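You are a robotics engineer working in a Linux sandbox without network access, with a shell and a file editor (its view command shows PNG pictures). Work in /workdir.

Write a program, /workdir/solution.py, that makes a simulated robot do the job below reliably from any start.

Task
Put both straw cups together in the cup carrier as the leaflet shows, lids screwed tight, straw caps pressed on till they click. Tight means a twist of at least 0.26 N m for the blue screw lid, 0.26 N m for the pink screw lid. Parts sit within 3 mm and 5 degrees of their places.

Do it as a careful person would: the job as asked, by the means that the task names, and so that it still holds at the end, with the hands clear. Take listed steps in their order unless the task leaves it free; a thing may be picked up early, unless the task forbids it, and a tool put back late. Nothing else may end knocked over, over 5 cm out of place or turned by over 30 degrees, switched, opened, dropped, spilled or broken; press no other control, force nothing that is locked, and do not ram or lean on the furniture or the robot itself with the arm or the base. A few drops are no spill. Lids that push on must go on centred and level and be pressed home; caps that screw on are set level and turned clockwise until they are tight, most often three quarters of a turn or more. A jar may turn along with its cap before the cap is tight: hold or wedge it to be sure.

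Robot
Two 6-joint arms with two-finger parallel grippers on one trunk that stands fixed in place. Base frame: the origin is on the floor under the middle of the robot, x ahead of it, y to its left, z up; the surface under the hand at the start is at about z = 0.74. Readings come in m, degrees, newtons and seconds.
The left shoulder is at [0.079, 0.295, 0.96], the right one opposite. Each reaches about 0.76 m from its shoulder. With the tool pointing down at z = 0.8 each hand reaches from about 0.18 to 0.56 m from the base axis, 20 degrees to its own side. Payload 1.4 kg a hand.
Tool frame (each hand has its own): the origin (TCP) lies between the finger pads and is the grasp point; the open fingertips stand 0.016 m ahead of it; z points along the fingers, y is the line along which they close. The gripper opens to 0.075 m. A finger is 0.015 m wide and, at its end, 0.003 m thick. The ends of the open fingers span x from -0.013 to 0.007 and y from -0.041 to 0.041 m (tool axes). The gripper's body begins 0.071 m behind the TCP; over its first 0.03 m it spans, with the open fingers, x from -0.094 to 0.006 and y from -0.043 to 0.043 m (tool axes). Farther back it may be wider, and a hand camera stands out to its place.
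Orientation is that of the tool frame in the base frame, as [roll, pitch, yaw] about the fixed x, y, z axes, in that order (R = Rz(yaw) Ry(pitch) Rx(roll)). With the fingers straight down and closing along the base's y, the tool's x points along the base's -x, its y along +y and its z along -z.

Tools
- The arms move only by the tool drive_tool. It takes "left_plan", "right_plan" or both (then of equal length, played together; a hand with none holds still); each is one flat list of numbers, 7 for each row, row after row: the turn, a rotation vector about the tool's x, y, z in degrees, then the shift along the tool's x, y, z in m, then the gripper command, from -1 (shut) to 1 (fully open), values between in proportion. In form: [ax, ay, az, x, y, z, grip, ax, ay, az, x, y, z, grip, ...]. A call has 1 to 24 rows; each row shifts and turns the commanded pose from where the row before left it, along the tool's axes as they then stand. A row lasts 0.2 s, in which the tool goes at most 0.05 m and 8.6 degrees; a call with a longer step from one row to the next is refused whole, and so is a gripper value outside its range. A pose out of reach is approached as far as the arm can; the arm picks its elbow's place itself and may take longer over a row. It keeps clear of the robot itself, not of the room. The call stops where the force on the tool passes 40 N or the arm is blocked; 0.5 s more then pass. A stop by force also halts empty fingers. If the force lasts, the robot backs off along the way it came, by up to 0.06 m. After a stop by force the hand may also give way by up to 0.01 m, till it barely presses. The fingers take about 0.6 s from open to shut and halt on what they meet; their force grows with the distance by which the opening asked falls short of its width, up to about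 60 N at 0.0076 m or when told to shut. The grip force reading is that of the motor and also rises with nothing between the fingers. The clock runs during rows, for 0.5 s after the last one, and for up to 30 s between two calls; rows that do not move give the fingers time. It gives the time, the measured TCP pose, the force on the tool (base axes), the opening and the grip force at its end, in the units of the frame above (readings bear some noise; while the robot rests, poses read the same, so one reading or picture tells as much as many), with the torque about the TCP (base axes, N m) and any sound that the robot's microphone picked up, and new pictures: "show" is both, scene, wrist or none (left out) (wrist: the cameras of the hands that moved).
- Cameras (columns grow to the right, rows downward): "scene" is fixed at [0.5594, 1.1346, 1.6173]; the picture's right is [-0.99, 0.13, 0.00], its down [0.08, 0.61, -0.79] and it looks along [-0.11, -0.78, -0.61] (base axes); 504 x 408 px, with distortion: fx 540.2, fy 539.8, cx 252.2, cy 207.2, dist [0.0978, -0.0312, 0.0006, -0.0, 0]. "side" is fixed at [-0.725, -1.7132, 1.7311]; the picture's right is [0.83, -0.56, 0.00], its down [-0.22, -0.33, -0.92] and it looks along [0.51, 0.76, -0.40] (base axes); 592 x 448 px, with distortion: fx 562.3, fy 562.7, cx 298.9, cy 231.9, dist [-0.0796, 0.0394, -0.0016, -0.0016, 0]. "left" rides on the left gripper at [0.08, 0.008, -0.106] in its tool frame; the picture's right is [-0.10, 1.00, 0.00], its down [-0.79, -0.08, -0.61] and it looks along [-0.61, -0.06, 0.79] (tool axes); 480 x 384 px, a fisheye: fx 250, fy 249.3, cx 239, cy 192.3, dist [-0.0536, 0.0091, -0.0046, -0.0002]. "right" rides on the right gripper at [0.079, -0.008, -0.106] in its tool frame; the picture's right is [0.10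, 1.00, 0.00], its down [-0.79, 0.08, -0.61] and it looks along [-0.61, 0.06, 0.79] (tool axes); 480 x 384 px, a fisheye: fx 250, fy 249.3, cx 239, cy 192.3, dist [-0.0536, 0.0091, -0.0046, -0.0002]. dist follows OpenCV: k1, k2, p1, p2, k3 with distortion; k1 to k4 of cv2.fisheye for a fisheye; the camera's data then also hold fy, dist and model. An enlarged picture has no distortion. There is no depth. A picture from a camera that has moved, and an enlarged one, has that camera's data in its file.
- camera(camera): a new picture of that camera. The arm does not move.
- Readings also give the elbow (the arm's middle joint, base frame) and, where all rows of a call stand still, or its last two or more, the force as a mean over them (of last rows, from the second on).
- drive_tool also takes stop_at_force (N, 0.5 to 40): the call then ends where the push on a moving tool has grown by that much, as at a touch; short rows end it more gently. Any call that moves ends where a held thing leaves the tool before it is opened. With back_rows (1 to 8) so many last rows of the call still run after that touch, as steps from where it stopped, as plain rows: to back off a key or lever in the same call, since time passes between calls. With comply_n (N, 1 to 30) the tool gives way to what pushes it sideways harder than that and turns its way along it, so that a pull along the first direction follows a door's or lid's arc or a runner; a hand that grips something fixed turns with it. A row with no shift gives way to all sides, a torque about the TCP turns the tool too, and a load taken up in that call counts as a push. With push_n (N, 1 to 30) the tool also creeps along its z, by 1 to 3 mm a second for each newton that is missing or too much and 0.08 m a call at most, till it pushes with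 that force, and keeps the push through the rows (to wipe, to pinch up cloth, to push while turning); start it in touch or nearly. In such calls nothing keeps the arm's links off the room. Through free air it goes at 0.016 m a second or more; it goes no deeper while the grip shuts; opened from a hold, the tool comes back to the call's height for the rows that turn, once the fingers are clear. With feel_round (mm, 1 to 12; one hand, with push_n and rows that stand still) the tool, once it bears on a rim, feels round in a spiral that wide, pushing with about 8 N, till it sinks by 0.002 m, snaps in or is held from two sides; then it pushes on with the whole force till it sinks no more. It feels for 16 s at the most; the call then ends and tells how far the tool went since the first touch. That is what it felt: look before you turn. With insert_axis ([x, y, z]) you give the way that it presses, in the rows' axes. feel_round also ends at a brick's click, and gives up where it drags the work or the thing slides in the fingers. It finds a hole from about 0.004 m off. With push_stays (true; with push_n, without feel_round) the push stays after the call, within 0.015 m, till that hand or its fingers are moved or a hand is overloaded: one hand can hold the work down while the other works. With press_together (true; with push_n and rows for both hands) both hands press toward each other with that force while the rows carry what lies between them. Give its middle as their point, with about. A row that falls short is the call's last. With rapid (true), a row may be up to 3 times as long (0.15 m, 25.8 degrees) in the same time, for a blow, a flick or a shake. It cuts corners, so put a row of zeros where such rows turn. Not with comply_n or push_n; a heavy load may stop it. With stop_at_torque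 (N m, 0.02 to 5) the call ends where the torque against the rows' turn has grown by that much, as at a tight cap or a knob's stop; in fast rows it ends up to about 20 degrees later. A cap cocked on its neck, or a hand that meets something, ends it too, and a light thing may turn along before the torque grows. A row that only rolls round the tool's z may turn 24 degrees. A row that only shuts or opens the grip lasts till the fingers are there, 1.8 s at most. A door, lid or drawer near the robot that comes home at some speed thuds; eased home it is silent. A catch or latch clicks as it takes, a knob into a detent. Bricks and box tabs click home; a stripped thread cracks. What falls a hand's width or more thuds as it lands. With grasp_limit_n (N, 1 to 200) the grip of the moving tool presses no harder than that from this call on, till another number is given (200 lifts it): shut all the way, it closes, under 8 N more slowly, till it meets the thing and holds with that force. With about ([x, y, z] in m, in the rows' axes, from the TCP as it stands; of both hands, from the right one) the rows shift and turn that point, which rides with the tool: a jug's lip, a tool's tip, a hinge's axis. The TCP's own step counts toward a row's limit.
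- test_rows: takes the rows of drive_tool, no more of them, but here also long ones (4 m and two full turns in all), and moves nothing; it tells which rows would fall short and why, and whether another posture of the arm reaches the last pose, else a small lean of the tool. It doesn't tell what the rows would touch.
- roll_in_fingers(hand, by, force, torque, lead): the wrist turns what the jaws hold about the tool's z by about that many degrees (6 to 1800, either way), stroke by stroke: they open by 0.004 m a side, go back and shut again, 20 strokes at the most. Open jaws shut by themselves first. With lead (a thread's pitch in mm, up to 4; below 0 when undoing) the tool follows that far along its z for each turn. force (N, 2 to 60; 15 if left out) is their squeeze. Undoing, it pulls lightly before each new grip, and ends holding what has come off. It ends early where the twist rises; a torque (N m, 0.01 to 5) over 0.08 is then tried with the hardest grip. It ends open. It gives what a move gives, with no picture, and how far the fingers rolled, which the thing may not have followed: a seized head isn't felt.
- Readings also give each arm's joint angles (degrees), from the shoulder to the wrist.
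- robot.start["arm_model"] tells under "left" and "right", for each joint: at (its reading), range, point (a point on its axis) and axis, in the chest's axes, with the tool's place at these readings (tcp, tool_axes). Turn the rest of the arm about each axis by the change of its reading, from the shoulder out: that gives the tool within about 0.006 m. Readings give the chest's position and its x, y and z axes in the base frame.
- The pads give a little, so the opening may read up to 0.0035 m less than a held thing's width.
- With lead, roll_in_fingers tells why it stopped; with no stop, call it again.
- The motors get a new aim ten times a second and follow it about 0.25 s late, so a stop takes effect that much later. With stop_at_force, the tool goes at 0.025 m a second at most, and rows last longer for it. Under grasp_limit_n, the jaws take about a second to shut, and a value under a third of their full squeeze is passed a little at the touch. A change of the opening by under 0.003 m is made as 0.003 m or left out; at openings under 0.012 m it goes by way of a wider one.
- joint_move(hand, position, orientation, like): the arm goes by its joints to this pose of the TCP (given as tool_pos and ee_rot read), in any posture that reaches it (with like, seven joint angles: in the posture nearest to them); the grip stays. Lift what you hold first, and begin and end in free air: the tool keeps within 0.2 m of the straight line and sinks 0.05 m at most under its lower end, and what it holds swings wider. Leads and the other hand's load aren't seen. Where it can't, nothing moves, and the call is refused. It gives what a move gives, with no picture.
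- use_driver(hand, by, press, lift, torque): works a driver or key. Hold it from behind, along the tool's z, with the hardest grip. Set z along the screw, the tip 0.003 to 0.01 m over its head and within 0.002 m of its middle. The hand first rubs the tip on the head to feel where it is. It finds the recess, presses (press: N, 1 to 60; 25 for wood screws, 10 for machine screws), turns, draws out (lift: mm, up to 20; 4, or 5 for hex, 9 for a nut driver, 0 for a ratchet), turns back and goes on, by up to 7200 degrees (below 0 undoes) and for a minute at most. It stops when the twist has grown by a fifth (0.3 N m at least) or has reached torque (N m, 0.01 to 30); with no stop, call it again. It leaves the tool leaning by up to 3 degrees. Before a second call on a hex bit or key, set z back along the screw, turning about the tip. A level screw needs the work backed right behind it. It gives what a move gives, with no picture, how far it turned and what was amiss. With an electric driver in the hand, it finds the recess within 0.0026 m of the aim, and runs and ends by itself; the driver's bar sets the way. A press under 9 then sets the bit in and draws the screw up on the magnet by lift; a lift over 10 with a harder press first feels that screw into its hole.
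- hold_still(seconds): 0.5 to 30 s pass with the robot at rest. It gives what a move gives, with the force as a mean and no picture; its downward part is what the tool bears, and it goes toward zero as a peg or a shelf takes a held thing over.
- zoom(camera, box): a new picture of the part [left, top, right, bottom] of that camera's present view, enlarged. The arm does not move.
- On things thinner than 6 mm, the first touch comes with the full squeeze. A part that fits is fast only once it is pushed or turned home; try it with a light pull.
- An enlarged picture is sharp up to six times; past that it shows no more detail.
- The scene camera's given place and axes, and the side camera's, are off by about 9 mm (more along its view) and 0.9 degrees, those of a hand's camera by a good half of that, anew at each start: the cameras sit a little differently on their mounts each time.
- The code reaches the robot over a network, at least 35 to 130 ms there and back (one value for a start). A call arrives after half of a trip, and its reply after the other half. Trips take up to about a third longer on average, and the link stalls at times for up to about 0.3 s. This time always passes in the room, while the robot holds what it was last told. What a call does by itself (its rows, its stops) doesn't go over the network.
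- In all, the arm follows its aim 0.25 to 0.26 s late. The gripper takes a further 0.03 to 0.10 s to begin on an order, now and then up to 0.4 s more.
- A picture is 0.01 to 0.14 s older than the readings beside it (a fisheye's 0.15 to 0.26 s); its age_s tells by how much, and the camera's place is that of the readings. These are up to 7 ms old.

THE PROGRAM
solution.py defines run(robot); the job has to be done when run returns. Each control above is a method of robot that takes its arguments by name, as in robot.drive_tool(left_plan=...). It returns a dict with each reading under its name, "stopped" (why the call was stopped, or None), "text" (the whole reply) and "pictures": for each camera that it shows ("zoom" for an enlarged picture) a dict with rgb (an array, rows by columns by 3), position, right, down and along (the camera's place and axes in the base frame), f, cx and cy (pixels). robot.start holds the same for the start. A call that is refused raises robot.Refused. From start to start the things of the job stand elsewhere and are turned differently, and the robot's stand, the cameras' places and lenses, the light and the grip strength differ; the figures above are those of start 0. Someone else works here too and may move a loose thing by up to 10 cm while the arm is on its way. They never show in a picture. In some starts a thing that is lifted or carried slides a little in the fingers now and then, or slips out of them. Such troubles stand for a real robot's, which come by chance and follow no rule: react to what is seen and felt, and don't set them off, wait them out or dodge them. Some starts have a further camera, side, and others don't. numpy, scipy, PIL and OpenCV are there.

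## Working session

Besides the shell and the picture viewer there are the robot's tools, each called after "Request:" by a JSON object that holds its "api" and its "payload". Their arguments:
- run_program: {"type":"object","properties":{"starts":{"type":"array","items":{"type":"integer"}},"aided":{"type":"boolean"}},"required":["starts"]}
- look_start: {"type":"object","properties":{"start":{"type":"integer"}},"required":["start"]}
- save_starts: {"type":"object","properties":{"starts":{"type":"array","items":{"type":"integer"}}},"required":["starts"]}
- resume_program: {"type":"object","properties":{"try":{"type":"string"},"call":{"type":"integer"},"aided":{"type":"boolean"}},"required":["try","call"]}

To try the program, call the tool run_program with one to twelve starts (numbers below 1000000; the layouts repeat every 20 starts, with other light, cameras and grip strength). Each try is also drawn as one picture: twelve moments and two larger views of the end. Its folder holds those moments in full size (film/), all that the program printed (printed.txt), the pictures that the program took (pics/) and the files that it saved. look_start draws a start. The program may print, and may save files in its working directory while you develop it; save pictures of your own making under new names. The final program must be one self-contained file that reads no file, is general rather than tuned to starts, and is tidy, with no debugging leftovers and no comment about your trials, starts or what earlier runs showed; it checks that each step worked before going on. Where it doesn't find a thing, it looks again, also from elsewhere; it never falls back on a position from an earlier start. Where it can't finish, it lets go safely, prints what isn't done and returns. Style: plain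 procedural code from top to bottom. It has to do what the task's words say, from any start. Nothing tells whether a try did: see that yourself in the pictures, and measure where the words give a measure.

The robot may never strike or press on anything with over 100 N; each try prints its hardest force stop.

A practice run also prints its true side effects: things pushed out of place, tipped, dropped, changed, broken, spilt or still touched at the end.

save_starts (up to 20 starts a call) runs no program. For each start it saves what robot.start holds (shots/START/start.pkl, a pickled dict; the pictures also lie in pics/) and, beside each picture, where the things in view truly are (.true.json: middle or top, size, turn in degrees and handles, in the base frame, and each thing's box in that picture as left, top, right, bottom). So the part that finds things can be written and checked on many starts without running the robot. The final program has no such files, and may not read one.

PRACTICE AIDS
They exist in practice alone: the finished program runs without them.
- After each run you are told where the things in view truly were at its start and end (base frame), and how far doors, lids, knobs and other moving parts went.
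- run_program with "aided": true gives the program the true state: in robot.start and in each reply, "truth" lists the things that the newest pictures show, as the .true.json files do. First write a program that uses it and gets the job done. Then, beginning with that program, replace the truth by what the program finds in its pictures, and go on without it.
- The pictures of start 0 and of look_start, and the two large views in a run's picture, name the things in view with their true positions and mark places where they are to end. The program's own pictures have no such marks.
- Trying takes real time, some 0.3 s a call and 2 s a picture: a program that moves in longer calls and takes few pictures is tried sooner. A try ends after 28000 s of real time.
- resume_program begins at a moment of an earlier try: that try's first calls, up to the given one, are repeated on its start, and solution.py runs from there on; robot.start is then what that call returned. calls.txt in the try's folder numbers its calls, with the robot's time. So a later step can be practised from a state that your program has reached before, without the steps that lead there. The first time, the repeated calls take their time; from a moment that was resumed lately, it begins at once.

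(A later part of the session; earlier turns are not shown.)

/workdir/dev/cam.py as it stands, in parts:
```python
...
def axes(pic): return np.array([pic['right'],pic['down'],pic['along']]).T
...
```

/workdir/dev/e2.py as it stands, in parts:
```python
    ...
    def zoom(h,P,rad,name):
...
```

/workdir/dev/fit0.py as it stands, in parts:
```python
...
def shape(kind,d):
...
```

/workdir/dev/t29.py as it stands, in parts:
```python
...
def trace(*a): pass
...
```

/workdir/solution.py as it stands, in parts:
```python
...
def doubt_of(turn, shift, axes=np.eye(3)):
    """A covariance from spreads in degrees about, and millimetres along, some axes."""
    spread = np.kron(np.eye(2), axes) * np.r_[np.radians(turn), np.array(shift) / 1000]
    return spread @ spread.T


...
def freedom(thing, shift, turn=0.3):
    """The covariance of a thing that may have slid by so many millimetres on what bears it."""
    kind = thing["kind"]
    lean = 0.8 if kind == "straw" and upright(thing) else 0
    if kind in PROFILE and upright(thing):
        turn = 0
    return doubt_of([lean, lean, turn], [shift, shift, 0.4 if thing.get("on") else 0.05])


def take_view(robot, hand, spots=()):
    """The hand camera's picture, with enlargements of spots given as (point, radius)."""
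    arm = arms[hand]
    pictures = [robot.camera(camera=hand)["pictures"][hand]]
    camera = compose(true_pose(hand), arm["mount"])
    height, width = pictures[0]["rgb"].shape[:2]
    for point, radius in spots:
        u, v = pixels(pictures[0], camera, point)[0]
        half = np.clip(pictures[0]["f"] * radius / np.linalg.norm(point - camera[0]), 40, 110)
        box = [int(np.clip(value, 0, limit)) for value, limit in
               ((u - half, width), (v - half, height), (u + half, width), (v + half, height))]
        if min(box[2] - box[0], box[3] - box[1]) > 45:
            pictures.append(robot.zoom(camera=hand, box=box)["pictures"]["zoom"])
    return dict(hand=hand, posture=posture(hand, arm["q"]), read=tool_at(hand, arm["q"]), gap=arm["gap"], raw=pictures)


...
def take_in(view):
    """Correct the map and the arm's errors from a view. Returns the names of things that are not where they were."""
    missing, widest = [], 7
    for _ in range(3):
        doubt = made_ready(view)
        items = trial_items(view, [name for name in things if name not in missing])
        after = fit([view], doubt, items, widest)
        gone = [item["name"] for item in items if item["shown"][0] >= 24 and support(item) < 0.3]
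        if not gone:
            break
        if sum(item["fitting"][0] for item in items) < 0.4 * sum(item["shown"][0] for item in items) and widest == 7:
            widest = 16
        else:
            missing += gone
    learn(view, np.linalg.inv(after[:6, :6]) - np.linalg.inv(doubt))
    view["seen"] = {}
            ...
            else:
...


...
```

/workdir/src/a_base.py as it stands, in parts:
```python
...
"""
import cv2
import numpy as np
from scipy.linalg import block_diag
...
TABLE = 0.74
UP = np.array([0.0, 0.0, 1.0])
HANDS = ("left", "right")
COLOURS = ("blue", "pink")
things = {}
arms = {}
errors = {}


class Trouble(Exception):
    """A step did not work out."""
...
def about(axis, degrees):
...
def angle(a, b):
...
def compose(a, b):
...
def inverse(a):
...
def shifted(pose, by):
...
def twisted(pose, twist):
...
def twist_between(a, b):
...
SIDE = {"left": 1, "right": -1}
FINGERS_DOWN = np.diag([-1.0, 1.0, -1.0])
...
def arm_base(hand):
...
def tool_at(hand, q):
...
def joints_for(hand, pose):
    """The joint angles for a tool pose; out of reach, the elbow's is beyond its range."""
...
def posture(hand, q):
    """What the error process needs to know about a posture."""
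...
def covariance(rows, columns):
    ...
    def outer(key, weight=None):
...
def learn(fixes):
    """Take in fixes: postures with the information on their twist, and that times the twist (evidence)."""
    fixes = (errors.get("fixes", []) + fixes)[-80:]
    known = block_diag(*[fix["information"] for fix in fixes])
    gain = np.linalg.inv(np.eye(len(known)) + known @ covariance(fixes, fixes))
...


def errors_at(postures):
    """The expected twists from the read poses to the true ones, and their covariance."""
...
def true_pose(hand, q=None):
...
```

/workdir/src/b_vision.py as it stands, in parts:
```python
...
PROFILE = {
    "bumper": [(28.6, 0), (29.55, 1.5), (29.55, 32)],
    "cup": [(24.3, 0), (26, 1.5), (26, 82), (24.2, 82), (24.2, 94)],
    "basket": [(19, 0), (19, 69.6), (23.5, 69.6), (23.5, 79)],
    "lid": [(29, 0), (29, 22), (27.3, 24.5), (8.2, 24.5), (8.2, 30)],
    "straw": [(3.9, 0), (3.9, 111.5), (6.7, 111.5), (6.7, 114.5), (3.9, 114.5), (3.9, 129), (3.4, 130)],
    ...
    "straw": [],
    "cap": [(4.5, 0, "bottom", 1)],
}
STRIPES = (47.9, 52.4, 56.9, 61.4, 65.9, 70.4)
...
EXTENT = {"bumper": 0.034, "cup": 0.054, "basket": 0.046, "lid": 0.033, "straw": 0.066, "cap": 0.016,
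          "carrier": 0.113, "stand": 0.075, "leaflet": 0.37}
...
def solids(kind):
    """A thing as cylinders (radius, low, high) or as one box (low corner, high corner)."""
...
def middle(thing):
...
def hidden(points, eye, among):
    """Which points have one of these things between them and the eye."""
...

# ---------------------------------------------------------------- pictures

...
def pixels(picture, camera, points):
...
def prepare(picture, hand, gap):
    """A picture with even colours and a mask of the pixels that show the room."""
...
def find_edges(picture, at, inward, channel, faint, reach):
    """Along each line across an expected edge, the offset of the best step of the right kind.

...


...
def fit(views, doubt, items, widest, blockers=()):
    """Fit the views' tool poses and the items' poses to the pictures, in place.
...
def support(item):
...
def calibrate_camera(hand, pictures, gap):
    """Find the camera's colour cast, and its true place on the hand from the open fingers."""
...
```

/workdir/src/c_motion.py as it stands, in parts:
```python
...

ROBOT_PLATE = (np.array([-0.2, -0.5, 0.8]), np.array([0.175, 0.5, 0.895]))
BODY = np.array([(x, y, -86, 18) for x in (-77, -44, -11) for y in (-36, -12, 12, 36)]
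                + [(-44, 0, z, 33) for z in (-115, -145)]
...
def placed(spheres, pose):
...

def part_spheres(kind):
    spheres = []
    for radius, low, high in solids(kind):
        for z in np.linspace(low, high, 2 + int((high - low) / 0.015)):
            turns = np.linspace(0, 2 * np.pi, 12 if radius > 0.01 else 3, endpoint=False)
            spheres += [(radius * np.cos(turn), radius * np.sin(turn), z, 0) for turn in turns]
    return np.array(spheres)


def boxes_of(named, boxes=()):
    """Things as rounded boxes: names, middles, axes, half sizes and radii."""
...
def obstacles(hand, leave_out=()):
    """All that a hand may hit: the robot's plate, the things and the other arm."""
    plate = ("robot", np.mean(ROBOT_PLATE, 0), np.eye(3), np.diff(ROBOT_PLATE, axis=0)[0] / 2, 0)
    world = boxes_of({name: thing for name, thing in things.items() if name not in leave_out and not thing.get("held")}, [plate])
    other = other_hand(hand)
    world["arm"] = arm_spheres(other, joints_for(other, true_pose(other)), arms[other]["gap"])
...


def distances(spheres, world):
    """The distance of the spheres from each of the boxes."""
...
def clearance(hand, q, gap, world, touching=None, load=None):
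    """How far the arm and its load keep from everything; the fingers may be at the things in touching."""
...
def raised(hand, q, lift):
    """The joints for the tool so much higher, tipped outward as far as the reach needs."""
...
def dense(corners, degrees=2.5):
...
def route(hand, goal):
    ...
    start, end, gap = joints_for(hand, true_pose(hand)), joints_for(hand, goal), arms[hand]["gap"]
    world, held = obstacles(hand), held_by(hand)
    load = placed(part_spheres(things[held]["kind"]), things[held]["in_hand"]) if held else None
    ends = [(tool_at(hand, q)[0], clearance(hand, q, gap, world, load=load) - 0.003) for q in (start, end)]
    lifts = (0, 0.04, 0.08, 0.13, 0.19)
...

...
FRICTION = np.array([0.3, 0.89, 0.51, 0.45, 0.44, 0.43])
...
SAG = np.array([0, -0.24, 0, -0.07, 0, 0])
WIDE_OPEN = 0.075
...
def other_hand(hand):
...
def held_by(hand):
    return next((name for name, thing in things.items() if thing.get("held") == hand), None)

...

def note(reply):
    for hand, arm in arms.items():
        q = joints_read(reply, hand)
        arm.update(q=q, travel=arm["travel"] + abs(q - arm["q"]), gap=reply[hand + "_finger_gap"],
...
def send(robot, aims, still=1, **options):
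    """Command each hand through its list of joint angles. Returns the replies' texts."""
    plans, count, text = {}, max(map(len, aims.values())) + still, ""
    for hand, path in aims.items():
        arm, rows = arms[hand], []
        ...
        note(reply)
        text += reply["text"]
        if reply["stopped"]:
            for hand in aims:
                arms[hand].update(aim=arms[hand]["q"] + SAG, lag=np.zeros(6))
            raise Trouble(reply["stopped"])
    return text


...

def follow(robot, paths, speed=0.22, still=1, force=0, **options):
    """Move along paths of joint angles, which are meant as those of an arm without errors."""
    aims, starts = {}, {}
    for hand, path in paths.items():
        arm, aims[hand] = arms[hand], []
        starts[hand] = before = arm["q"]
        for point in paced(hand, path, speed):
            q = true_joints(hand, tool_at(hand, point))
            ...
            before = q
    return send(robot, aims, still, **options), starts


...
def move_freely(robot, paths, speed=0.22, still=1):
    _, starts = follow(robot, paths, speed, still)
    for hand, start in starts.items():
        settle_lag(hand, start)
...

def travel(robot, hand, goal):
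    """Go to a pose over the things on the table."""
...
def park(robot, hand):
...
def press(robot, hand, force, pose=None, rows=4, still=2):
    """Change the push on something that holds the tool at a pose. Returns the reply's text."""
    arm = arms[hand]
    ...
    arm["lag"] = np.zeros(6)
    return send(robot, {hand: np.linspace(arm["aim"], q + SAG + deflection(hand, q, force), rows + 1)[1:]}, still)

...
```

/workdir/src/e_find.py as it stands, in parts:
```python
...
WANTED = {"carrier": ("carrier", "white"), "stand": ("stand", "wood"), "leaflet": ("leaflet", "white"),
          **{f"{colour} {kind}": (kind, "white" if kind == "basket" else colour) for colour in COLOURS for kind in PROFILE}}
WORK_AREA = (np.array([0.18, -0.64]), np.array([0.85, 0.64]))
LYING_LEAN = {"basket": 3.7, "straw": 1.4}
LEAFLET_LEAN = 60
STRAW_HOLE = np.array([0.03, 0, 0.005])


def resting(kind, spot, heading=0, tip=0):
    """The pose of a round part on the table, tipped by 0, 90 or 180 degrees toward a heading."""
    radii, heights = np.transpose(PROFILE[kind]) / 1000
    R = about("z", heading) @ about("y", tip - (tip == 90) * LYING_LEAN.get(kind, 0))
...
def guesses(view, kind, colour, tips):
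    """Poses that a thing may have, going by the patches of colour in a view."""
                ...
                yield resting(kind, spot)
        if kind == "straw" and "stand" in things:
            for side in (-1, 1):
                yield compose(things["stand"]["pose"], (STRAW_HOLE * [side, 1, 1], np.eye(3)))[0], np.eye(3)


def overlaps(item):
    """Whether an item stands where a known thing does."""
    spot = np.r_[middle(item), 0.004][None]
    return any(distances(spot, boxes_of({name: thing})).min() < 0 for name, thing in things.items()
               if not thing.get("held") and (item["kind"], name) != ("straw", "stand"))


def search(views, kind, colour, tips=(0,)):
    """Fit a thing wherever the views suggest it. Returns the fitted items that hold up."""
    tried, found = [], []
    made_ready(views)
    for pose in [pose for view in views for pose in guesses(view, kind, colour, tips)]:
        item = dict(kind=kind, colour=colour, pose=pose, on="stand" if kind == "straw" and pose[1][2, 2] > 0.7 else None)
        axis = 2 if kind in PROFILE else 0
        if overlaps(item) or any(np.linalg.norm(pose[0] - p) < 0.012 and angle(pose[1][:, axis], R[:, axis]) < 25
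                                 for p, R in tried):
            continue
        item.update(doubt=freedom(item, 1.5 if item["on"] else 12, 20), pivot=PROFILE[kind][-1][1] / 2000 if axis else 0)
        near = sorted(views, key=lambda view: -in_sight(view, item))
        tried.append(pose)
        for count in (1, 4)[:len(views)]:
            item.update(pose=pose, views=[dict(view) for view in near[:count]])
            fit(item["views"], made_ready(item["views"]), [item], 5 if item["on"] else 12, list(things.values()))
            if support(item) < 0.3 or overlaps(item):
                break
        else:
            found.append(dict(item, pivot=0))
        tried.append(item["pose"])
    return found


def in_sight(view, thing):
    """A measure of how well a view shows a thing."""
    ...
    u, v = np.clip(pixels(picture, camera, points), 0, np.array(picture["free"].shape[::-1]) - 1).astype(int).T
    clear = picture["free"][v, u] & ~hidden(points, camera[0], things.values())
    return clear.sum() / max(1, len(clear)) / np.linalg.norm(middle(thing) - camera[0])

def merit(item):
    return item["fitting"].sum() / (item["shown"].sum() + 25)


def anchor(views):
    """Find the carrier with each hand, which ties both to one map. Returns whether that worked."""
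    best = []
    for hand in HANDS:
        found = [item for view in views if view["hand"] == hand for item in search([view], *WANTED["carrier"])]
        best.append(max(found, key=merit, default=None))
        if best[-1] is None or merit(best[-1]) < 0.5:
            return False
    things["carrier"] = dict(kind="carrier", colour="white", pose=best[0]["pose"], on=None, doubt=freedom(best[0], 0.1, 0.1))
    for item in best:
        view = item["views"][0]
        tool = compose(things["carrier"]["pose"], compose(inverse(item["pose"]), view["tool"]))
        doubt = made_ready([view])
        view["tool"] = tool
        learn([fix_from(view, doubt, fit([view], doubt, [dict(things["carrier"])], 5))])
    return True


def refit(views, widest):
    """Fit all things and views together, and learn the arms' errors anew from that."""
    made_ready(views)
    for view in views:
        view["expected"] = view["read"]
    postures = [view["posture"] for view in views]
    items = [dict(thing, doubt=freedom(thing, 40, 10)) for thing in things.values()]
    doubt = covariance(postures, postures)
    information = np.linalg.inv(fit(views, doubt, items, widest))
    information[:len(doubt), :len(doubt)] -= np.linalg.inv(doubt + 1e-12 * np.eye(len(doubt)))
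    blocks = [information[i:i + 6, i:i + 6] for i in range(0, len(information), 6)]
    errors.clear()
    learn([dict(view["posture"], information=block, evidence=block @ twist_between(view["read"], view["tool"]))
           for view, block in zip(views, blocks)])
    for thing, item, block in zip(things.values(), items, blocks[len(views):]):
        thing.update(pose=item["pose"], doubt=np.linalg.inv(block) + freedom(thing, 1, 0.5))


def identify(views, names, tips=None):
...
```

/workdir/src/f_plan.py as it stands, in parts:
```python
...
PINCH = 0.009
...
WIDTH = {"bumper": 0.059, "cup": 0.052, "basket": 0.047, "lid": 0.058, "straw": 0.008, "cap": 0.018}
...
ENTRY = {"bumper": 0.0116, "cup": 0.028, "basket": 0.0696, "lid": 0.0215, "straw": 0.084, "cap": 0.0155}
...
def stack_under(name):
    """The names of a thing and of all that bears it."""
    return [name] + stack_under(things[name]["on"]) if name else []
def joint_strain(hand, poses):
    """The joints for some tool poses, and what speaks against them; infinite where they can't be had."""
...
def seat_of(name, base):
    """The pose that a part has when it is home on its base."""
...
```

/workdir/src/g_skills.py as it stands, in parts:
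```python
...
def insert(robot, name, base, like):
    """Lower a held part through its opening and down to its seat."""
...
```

```bash
cd /workdir; cp -r src dev/src_old_0900; python3 - <<'E'
import re
def sub(path, old, new):
    s=open(path).read(); assert s.count(old)==1,(path,old,s.count(old)); open(path,'w').write(s.replace(old,new))
sub('src/a_base.py','import cv2\n','from itertools import combinations\n\nimport cv2\n')
sub('src/a_base.py','errors = {}\n','errors = {}\nheard = []\n')
sub('src/a_base.py','''    fixes = (errors.get("fixes", []) + fixes)[-80:]
''','''    own = [[fix for fix in errors.get("fixes", []) + fixes if fix["hand"] == hand] for hand in HANDS]
    fixes = [fix for series in own for fix in series[:6] + series[6:][-34:]]
''')
sub('src/b_vision.py','''    "cap": [(4.5, 0, "bottom", 1)],
}''','''    "cap": [(4.5, 0, "bottom", 1)],
}''')
sub('src/c_motion.py','''ROBOT_PLATE = (np.array([-0.2, -0.5, 0.8]), np.array([0.175, 0.5, 0.895]))
''','''# The robot's own plate, and what lies beyond the work table: lowest and highest corners.
KEEP_OUT = np.array([[(-0.2, -0.5, 0.8), (0.175, 0.5, 0.895)], [(0.79, -1, 0.7), (1.2, 1, 0.9)],
                     [(0, 0.67, 0.7), (1.2, 1, 0.85)], [(0, -1, 0.7), (1.2, -0.67, 0.85)]])
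''')
sub('src/c_motion.py','''    """All that a hand may hit: the robot's plate, the things and the other arm."""
    plate = ("robot", np.mean(ROBOT_PLATE, 0), np.eye(3), np.diff(ROBOT_PLATE, axis=0)[0] / 2, 0)
    world = boxes_of({name: thing for name, thing in things.items() if name not in leave_out and not thing.get("held")}, [plate])
''','''    """All that a hand may hit: the surroundings, the things and the other arm."""
    fixed = [("", (low + high) / 2, np.eye(3), (high - low) / 2, 0) for low, high in KEEP_OUT]
    world = boxes_of({name: thing for name, thing in things.items() if name not in leave_out and not thing["held"]}, fixed)
''')
sub('src/c_motion.py','''def part_spheres(kind):
    spheres = []
    for radius, low, high in solids(kind):
''','''def load_spheres(hand):
    """Points all over what a hand holds, in its tool frame."""
    spheres, part = [], things.get(held_by(hand))
    if part is None:
        return np.zeros((0, 4))
    for radius, low, high in solids(part["kind"]):
''')
sub('src/c_motion.py','''    return np.array(spheres)


def boxes_of''','''    return placed(np.array(spheres), part["in_hand"])


def boxes_of''')
sub('src/c_motion.py','''    world, held = obstacles(hand), held_by(hand)
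    load = placed(part_spheres(things[held]["kind"]), things[held]["in_hand"]) if held else None
''','''    world, load = obstacles(hand), load_spheres(hand)
''')
sub('src/c_motion.py','thing.get("held") == hand), None)','thing["held"] == hand), None)')
sub('src/c_motion.py','''def note(reply):
''','''def note(reply):
    heard.append(reply.get("heard") or "")
''')
sub('src/c_motion.py','''    """Command each hand through its list of joint angles. Returns the replies' texts."""
    plans, count, text = {}, max(map(len, aims.values())) + still, ""
''','''    """Command each hand through its list of joint angles."""
    plans, count = {}, max(map(len, aims.values())) + still
''')
sub('src/c_motion.py','''        text += reply["text"]
''','')
sub('src/c_motion.py','''            raise Trouble(reply["stopped"])
    return text
''','''            raise Trouble(reply["stopped"])
''')
sub('src/c_motion.py','''def follow(robot, paths, speed=0.22, still=1, force=0, **options):
    """Move along paths of joint angles, which are meant as those of an arm without errors."""
    aims, starts = {}, {}
    for hand, path in paths.items():
        arm, aims[hand] = arms[hand], []
        starts[hand] = before = arm["q"]
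''','''def follow(robot, paths, speed=0.22, still=1, force=0):
    """Move along paths of joint angles, which are meant as those of an arm without errors."""
    aims = {}
    for hand, path in paths.items():
        arm, aims[hand] = arms[hand], []
        before = arm["q"]
''')
sub('src/c_motion.py','''    return send(robot, aims, still, **options), starts
''','''    send(robot, aims, still)
''')
sub('src/c_motion.py','''    _, starts = follow(robot, paths, speed, still)
''','''    starts = {hand: arms[hand]["q"] for hand in paths}
    follow(robot, paths, speed, still)
''')
sub('src/c_motion.py','''    """Change the push on something that holds the tool at a pose. Returns the reply's text."""''','''    """Change the push on something that holds the tool at a pose."""''')
sub('src/c_motion.py','''    return send(robot, {hand: np.linspace(''','''    send(robot, {hand: np.linspace(''')
sub('src/c_motion.py','''def travel(robot, hand, goal):''','''def rise(robot, hand, lift):
    """Take the tool up, tipping it if the reach needs that."""
    q = joints_for(hand, true_pose(hand))
    path = [raised(hand, q, share * lift) for share in np.linspace(0, 1, 2 + int(lift / 0.01))]
    move_freely(robot, {hand: path}, 0.08)


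def turn_joints(robot, hand, turns):
    """Turn some joints by a little, and leave the others stuck where they are."""
    arm = arms[hand]
    lag = np.where(turns == 0, arm["lag"], np.sign(turns) * FRICTION)
    rows = 1 + int(abs(turns).max() / 0.6)
    send(robot, {hand: np.linspace(arm["aim"], arm["aim"] + turns + 0.8 * (lag - arm["lag"]), rows + 1)[1:]})
    arm.update(lag=lag, aim=arm["q"] + lag + SAG)


def travel(robot, hand, goal):''')
E
cat > src/d_look.py <<'E'
# ---------------------------------------------------------------- keeping the map up to date
# Each thing has a pose with a covariance ("doubt") and may rest "on" another, be "held" by a
# hand or be "lost". A held part's pose in the hand is as uncertain as it is "loose".

def doubt_of(turn, shift, axes=np.eye(3)):
    """A covariance from spreads in degrees about, and millimetres along, some axes."""
    spread = np.kron(np.eye(2), axes) * np.r_[np.radians(turn), np.array(shift) / 1000]
    return spread @ spread.T


def upright(thing):
    return thing["pose"][1][2, 2] > 0.7


def freedom(thing, shift, turn=0.3):
    """The covariance of a thing that may have slid by so many millimetres on what bears it."""
    kind = thing["kind"]
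    lean = 0.8 if kind == "straw" and thing["on"] == "stand" else 0
    if kind in PROFILE and upright(thing):
        turn = 0
    return doubt_of([lean, lean, turn], [shift, shift, 0.1])


def stack_under(name):
    """The names of a thing and of all that bears it."""
    return [name] + stack_under(things[name]["on"]) if name else []


def lost(name):
    return any(things[other]["lost"] for other in stack_under(name))


def known(hand=None):
    """The things whose place is known; of held ones, only that in this hand."""
    return {name: thing for name, thing in things.items() if not lost(name) and thing["held"] in (None, hand)}


def put(name, pose):
    """Give a thing a new pose; what it bears goes along."""
    change = compose(pose, inverse(things[name]["pose"]))
    if things[name]["kind"] in PROFILE:
        change = pose[0] - things[name]["pose"][0], np.eye(3)
    for other, thing in things.items():
        if name in stack_under(other)[1:]:
            thing["pose"] = compose(change, thing["pose"])
    things[name]["pose"] = pose


def jostled(name, shift=1.5):
    """Allow for a push on all that stands together with a thing."""
    for other, thing in things.items():
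        if stack_under(other)[-1] == stack_under(name)[-1]:
            thing["doubt"] = thing["doubt"] + freedom(thing, shift, shift)


def take_view(robot, hand, spots=()):
    """The hand camera's picture, with enlargements of spots given as (point, radius)."""
    arm = arms[hand]
    pictures = [robot.camera(camera=hand)["pictures"][hand]]
    camera = compose(true_pose(hand), arm["mount"])
    height, width = pictures[0]["rgb"].shape[:2]
    for point, radius in spots:
        u, v = pixels(pictures[0], camera, point)[0]
        half = np.clip(pictures[0]["f"] * radius / np.linalg.norm(point - camera[0]), 40, 110)
        box = [int(np.clip(value, 0, limit)) for value, limit in
               ((u - half, width), (v - half, height), (u + half, width), (v + half, height))]
        if min(box[2] - box[0], box[3] - box[1]) > 45:
            pictures.append(robot.zoom(camera=hand, box=box)["pictures"]["zoom"])
    return view_of(hand, pictures)


def view_of(hand, pictures):
    arm = arms[hand]
    return dict(hand=hand, posture=posture(hand, arm["q"]), read=tool_at(hand, arm["q"]), gap=arm["gap"], raw=pictures)


def made_ready(views):
    """Prepare the views' pictures and set their tool poses as expected. Returns those poses' covariance."""
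    twists, doubt = errors_at([view["posture"] for view in views])
    for view, twist in zip(views, twists):
        if "pictures" not in view:
            view["pictures"] = [prepare(picture, view["hand"], view["gap"]) for picture in view["raw"]]
        view["mount"] = arms[view["hand"]]["mount"]
        view["tool"] = view["expected"] = twisted(view["read"], twist)
    return doubt


def fix_from(view, doubt, after):
    """What the fit of a single view, with these covariances before and after, tells of the arm's error."""
    information = np.linalg.inv(after[:6, :6]) - np.linalg.inv(doubt)
    surprise = np.linalg.solve(doubt, twist_between(view["expected"], view["tool"]))
    return dict(view["posture"], information=information,
                evidence=information @ twist_between(view["read"], view["tool"]) + surprise)


def trial_item(view, name, slide=0, turn=0):
    """A copy of a thing to be fitted; a held one may have slid or turned between the fingers."""
    item = dict(things[name], name=name)
    if not item["held"]:
        return dict(item, doubt=item["doubt"] + freedom(item, 0.3, 0.1))
    (p, R), turned, loose = item["in_hand"], about("y", turn), item["loose"]
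    item["pose"] = compose(view["tool"], (PINCH * UP + turned @ (p - slide * R[:, 2] - PINCH * UP), turned @ R))
    axis, jaws = item["pose"][1][:, 2], view["tool"][1][:, 1]
    across = block_diag(np.eye(3) - np.outer(axis, axis), np.eye(3))
    item["doubt"] = across @ doubt_of(loose * np.array([0.4, 1.5, 0.4]), loose * np.array([1, 0.3, 1]), view["tool"][1]) @ across
    if item["kind"] == "bumper":
        item["squeeze"] = np.eye(3) - np.outer(jaws, jaws) * max(0, 1 - view["gap"] / WIDTH["bumper"])
    return item


def find_in_hand(view, name):
    """Try several ways in which a held part may have slipped, and keep the one that fits best."""
    doubt, best, others = made_ready([view]), None, list(known().values())
    for slide, turn in ((0, 0), (0.005, 0), (0.011, 0), (-0.005, 0), (0, 5), (0, -5), (0, 13), (0, -13), (0, 25), (0, -25)):
        item = trial_item(view, name, slide, turn)
        fit([dict(view)], doubt, [item], 7, others)
        if best is None or merit(item) > merit(best) + 0.08:
            best = item
        if support(best) > 0.75:
            break
    trace("   in hand", name, round(support(best), 2), best["shown"], slide, turn)
    if support(best) > 0.3:
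        things[name]["in_hand"] = compose(inverse(view["tool"]), best["pose"])


def take_in(view):
    """Correct the map and the arm's errors from a view. Returns the names of things that are not where they were."""
    present, held = known(view["hand"]), held_by(view["hand"])
    blockers = [present.pop("leaflet")] if "leaflet" in present else []
    if held and things[held]["loose"] > 1:
        find_in_hand(view, held)
    missing, widest = {}, 7
    for _ in range(3):
        doubt = made_ready([view])
        items = [trial_item(view, name) for name in present if name not in missing]
        if not items:
            return missing
        after = fit([view], doubt, items, widest, blockers)
        gone = {item["name"]: item["shown"][0] for item in items if item["shown"][0] >= 24 and support(item) < 0.3}
        if not gone:
            break
        if sum(item["fitting"][0] for item in items) < 0.4 * sum(item["shown"][0] for item in items) and widest == 7:
            widest = 16
        else:
            missing.update(gone)
    learn([fix_from(view, doubt, after)])
    for i, item in sorted(enumerate(items, 1), key=lambda entry: len(stack_under(entry[1]["name"]))):
        name = item["name"]
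        if item["shown"][0] >= 10 and support(item) >= 0.3:
            view["seen"].append(name)
            put(name, item["pose"])
            if item["held"]:
                things[name].update(in_hand=compose(inverse(view["tool"]), item["pose"]), loose=0.05)
            else:
                things[name]["doubt"] = after[6 * i:6 * i + 6, 6 * i:6 * i + 6]
    return missing


def look(robot, hand, *spots):
    """Take a view into the map, and seek in it what is lost. Returns the names of things seen where they were."""
    view = dict(take_view(robot, hand, spots), seen=[])
    for name, edges in take_in(view).items():
        if edges >= 40 and not things[name]["on"] and not things[name]["held"]:
            things[name]["lost"] = True
    identify([view], [name for name, thing in things.items() if thing["lost"] and name != "leaflet"], (0, 90, 180))
    return view["seen"]


E
python3 - <<'E'
def sub(path, old, new):
    s=open(path).read(); assert s.count(old)==1,(path,old,s.count(old)); open(path,'w').write(s.replace(old,new))
P='/workdir/src/e_find.py'
sub(P,'''WORK_AREA =''','''BASE = {f"{colour} {kind}": f"{colour} {base}" if base else "carrier" for colour in COLOURS
        for kind, base in zip(PROFILE, (None, "bumper", "cup", "cup", "lid", "straw"))}
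WORK_AREA =''')
sub(P,'''STRAW_HOLE = np.array([0.03, 0, 0.005])
''','''STRAW_HOLE = np.array([0.03, 0, 0.005])
# Where the left hand first looks from, the right one opposite: x, y, z, tip outward, turn.
SURVEY = [(0.34, 0.39, 0.975, 0, 0), (0.48, 0.37, 0.99, 15, 0), (0.47, 0.14, 0.99, 15, 0),
          (0.35, 0.13, 0.98, 0, 0), (0.36, 0.17, 0.95, 10, -75)]
SEARCH_SPOTS = [np.array([x, y, TABLE]) for x in (0.28, 0.46, 0.64) for y in (-0.5, -0.25, 0, 0.25, 0.5)]
''')
sub(P,'''        if kind == "straw" and "stand" in things:
            for side in (-1, 1):
                yield compose(things["stand"]["pose"], (STRAW_HOLE * [side, 1, 1], np.eye(3)))[0], np.eye(3)
''','''

def perches(name):
    """What a part may rest on other than the table, and its poses there."""
    kind, base = things[name]["kind"], BASE.get(name)
    if kind == "straw" and not lost("stand"):
        for side in (-1, 1):
            yield "stand", (compose(things["stand"]["pose"], (STRAW_HOLE * [side, 1, 1], np.eye(3)))[0], np.eye(3))
    if "in_hand" in things[name] and not lost(base):
        for lift in (0, ENTRY[kind] / 2, ENTRY[kind]):
            yield base, shifted(seat_of(name), lift * UP)
''')
s=open(P).read()
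a=s.index('def overlaps'); b=s.index('def in_sight')
s=s[:a]+'''def overlaps(item):
    """Whether an item on the table stands where a known thing does."""
    spot = np.r_[middle(item), 0.004][None]
    return not item["on"] and any(distances(spot, boxes_of({name: thing})).min() < 0 for name, thing in known().items())


def search(views, name, tips=(0,)):
    """Fit a thing wherever the views suggest it. Returns the fitted items that hold up."""
    made_ready(views)
    (kind, colour), tried, found = WANTED[name], [], []
    axis, others = 2 if kind in PROFILE else 0, list(known(views[0]["hand"]).values())
    for on, pose in [*perches(name), *((None, pose) for view in views for pose in guesses(view, kind, colour, tips))]:
        item = dict(kind=kind, colour=colour, pose=pose, on=on, pivot=PROFILE[kind][-1][1] / 2000 if axis else 0)
        if overlaps(item) or not on and any(np.linalg.norm(pose[0] - p) < 0.012 and angle(pose[1][:, axis], R[:, axis]) < 25
                                            for p, R in tried):
            continue
        item["doubt"] = freedom(item, 1.5 if on else 12, 20) + (on == BASE.get(name, "")) * doubt_of([4, 4, 0], [2, 2, 4])
        near = sorted(views, key=lambda view: -in_sight(view, item))
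        tried.append(pose)
        for count in (1, 4)[:len(views)]:
            item.update(pose=pose, views=[dict(view) for view in near[:count]])
            fit(item["views"], made_ready(item["views"]), [item], 5 if on == "stand" else 12, others)
            if support(item) < 0.3 or overlaps(item):
                break
        else:
            found.append(dict(item, name=name))
        tried.append(item["pose"])
    return found


'''+s[b:]
s=s.replace('''~hidden(points, camera[0], things.values())''','''~hidden(points, camera[0], known().values())''')
a=s.index('def merit'); 
s=s[:a]+'''def merit(item):
    """How well an item fits; those on the neighbouring tables count for less."""
    return item["fitting"].sum() / (item["shown"].sum() + 40) - 4 * max(0, abs(item["pose"][0][1]) - 0.57)


def anchor(views):
    """Find the carrier with each hand, which ties both to one map. Returns whether that worked."""
    best = []
    for hand in HANDS:
        found = [item for view in views if view["hand"] == hand for item in search([view], "carrier")]
        best.append(max(found, key=merit, default=None))
        if best[-1] is None or merit(best[-1]) < 0.45:
            return False
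    things["carrier"].update(pose=best[0]["pose"], lost=False, doubt=freedom(best[0], 0.1, 0.1))
    for item in best:
        view = item["views"][0]
        tool = compose(things["carrier"]["pose"], compose(inverse(item["pose"]), view["tool"]))
        doubt = made_ready([view])
        view["tool"] = tool
        learn([fix_from(view, doubt, fit([view], doubt, [dict(things["carrier"])], 5))])
    return True


def refit(views, widest):
    """Fit all known things and the views together, and learn the arms' errors anew from that."""
    made_ready(views)
    for view in views:
        view["expected"] = view["read"]
    postures, present = [view["posture"] for view in views], known().values()
    items = [dict(thing, doubt=freedom(thing, 40, 10)) for thing in present]
    doubt = covariance(postures, postures)
    information = np.linalg.inv(fit(views, doubt, items, widest))
    information[:len(doubt), :len(doubt)] -= np.linalg.inv(doubt + 1e-12 * np.eye(len(doubt)))
    blocks = [information[i:i + 6, i:i + 6] for i in range(0, len(information), 6)]
    errors.clear()
    learn([dict(view["posture"], information=block, evidence=block @ twist_between(view["read"], view["tool"]))
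           for view, block in zip(views, blocks)])
    for thing, item, block in zip(present, items, blocks[len(views):]):
        thing.update(pose=item["pose"], doubt=np.linalg.inv(block) + freedom(thing, 1, 0.5))


def identify(views, names, tips=None):
    """Put into the map those of some lost things that the views show, the surest first."""
    found = []
    for name in names:
        found += search(views, name, tips or ((90,) if things[name]["kind"] == "cap" else (0,)))
    for item in sorted(found, key=lambda item: -merit(item) - 0.06 * (upright(item) and item["kind"] != "cap")):
        name = item["name"]
        trace("   cand", name, item["on"], item["pose"][0], item["pose"][1][:, 2], round(merit(item), 2), item["shown"])
        if things[name]["lost"] and merit(item) > 0.4 and not overlaps(item):
            put(name, item["pose"])
            things[name].update(on=item["on"], lost=False, pivot=0, doubt=freedom(item, 3, 5))
            jostled(name)


def survey(robot):
    """Look over the table with both hands and make the map."""
    for name, (kind, colour) in WANTED.items():
        things[name] = dict(kind=kind, colour=colour, pose=(np.array([0.45, 0, 0]), np.eye(3)), doubt=np.zeros((6, 6)),
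                            on=None, held=None, lost=True)
    views = [view_of(hand, [robot.start["pictures"][hand]]) for hand in HANDS]
    for offset in (0, -0.03, 0.02):
        for x, y, z, tip, turn in SURVEY:
            goals = {hand: (np.array([x + offset, y * SIDE[hand], z + abs(offset)]),
                            about("z", turn * SIDE[hand]) @ about("y", -tip) @ FINGERS_DOWN) for hand in HANDS}
            move_freely(robot, {hand: dense([arms[hand]["q"], joints_for(hand, goals[hand])]) for hand in HANDS}, still=2)
            views += [take_view(robot, hand) for hand in HANDS]
        for hand in HANDS:
            calibrate_camera(hand, [view["raw"][0] for view in views if view["hand"] == hand], WIDE_OPEN)
        if anchor(views):
            break
    else:
        raise Trouble("the carrier is nowhere to be seen")
    refit(views, 12)
    for kinds in (("leaflet", "stand", "cup", "bumper", "lid"), ("leaflet", "stand", *PROFILE)):
        identify(views, [name for name, thing in things.items() if thing["lost"] and thing["kind"] in kinds])
        refit(views, 7)


def outlook(spot):
    """The hand and the tool pose that give the best close view of a spot."""
    options, others = [], [thing for thing in known().values() if np.linalg.norm(middle(thing) - spot) > 0.01]
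    for hand in [hand for hand in HANDS if held_by(hand)] or HANDS:
        world, load, out = obstacles(hand), load_spheres(hand), spot - arm_base(hand)
        for tip, turn, height in product((0, 15, 30, 45), (0, -35, 35, -80, 80), (0.17, 0.24, 0.31)):
            R = about("z", np.degrees(np.arctan2(out[1], out[0])) + turn) @ about("y", -tip) @ FINGERS_DOWN
            sight, behind = R @ about("y", -13)[:, 2], R @ arms[hand]["mount"][0]
            eye = spot + sight * (TABLE + height + behind[2] - spot[2]) / sight[2]
            cost, joints = joint_strain(hand, [(eye - behind, R)])
            if cost < np.inf and clearance(hand, joints[0], arms[hand]["gap"], world, load=load) > 0.025:
                cost += 40 * np.linalg.norm(eye - spot) + 6 * hidden(spot[None], eye, others)[0]
                options.append((cost + abs(joints[0] - arms[hand]["q"]).max() / 60, hand, (eye - behind, R)))
    return min(options, key=lambda option: option[0], default=(0, None, None))[1:]


def find(robot, name):
    """Look for a thing, first where it was and then all over the table, until a close view shows it."""
    thing = things[name]
    spots = sorted(SEARCH_SPOTS, key=lambda spot: np.linalg.norm(spot - middle(thing)))
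    if middle(thing)[2] > TABLE:
        spots.insert(0, middle(thing))
    for _ in range(len(spots)):
        spot = spots.pop(0)
        hand, pose = outlook(spot)
        if hand:
            park(robot, other_hand(hand))
            travel(robot, hand, pose)
            thing["lost"] = True
            look(robot, hand, (spot, EXTENT[thing["kind"]] + 0.025))
        if not thing["lost"]:
            if np.linalg.norm(middle(thing) - spot) < 0.02:
                return
            spots.insert(0, middle(thing))
    raise Trouble(f"the {name} is nowhere to be seen")


'''
open(P,'w').write(s)
sub('/workdir/src/a_base.py','import combinations','import combinations, product')
E
```

```text
(no output)
```

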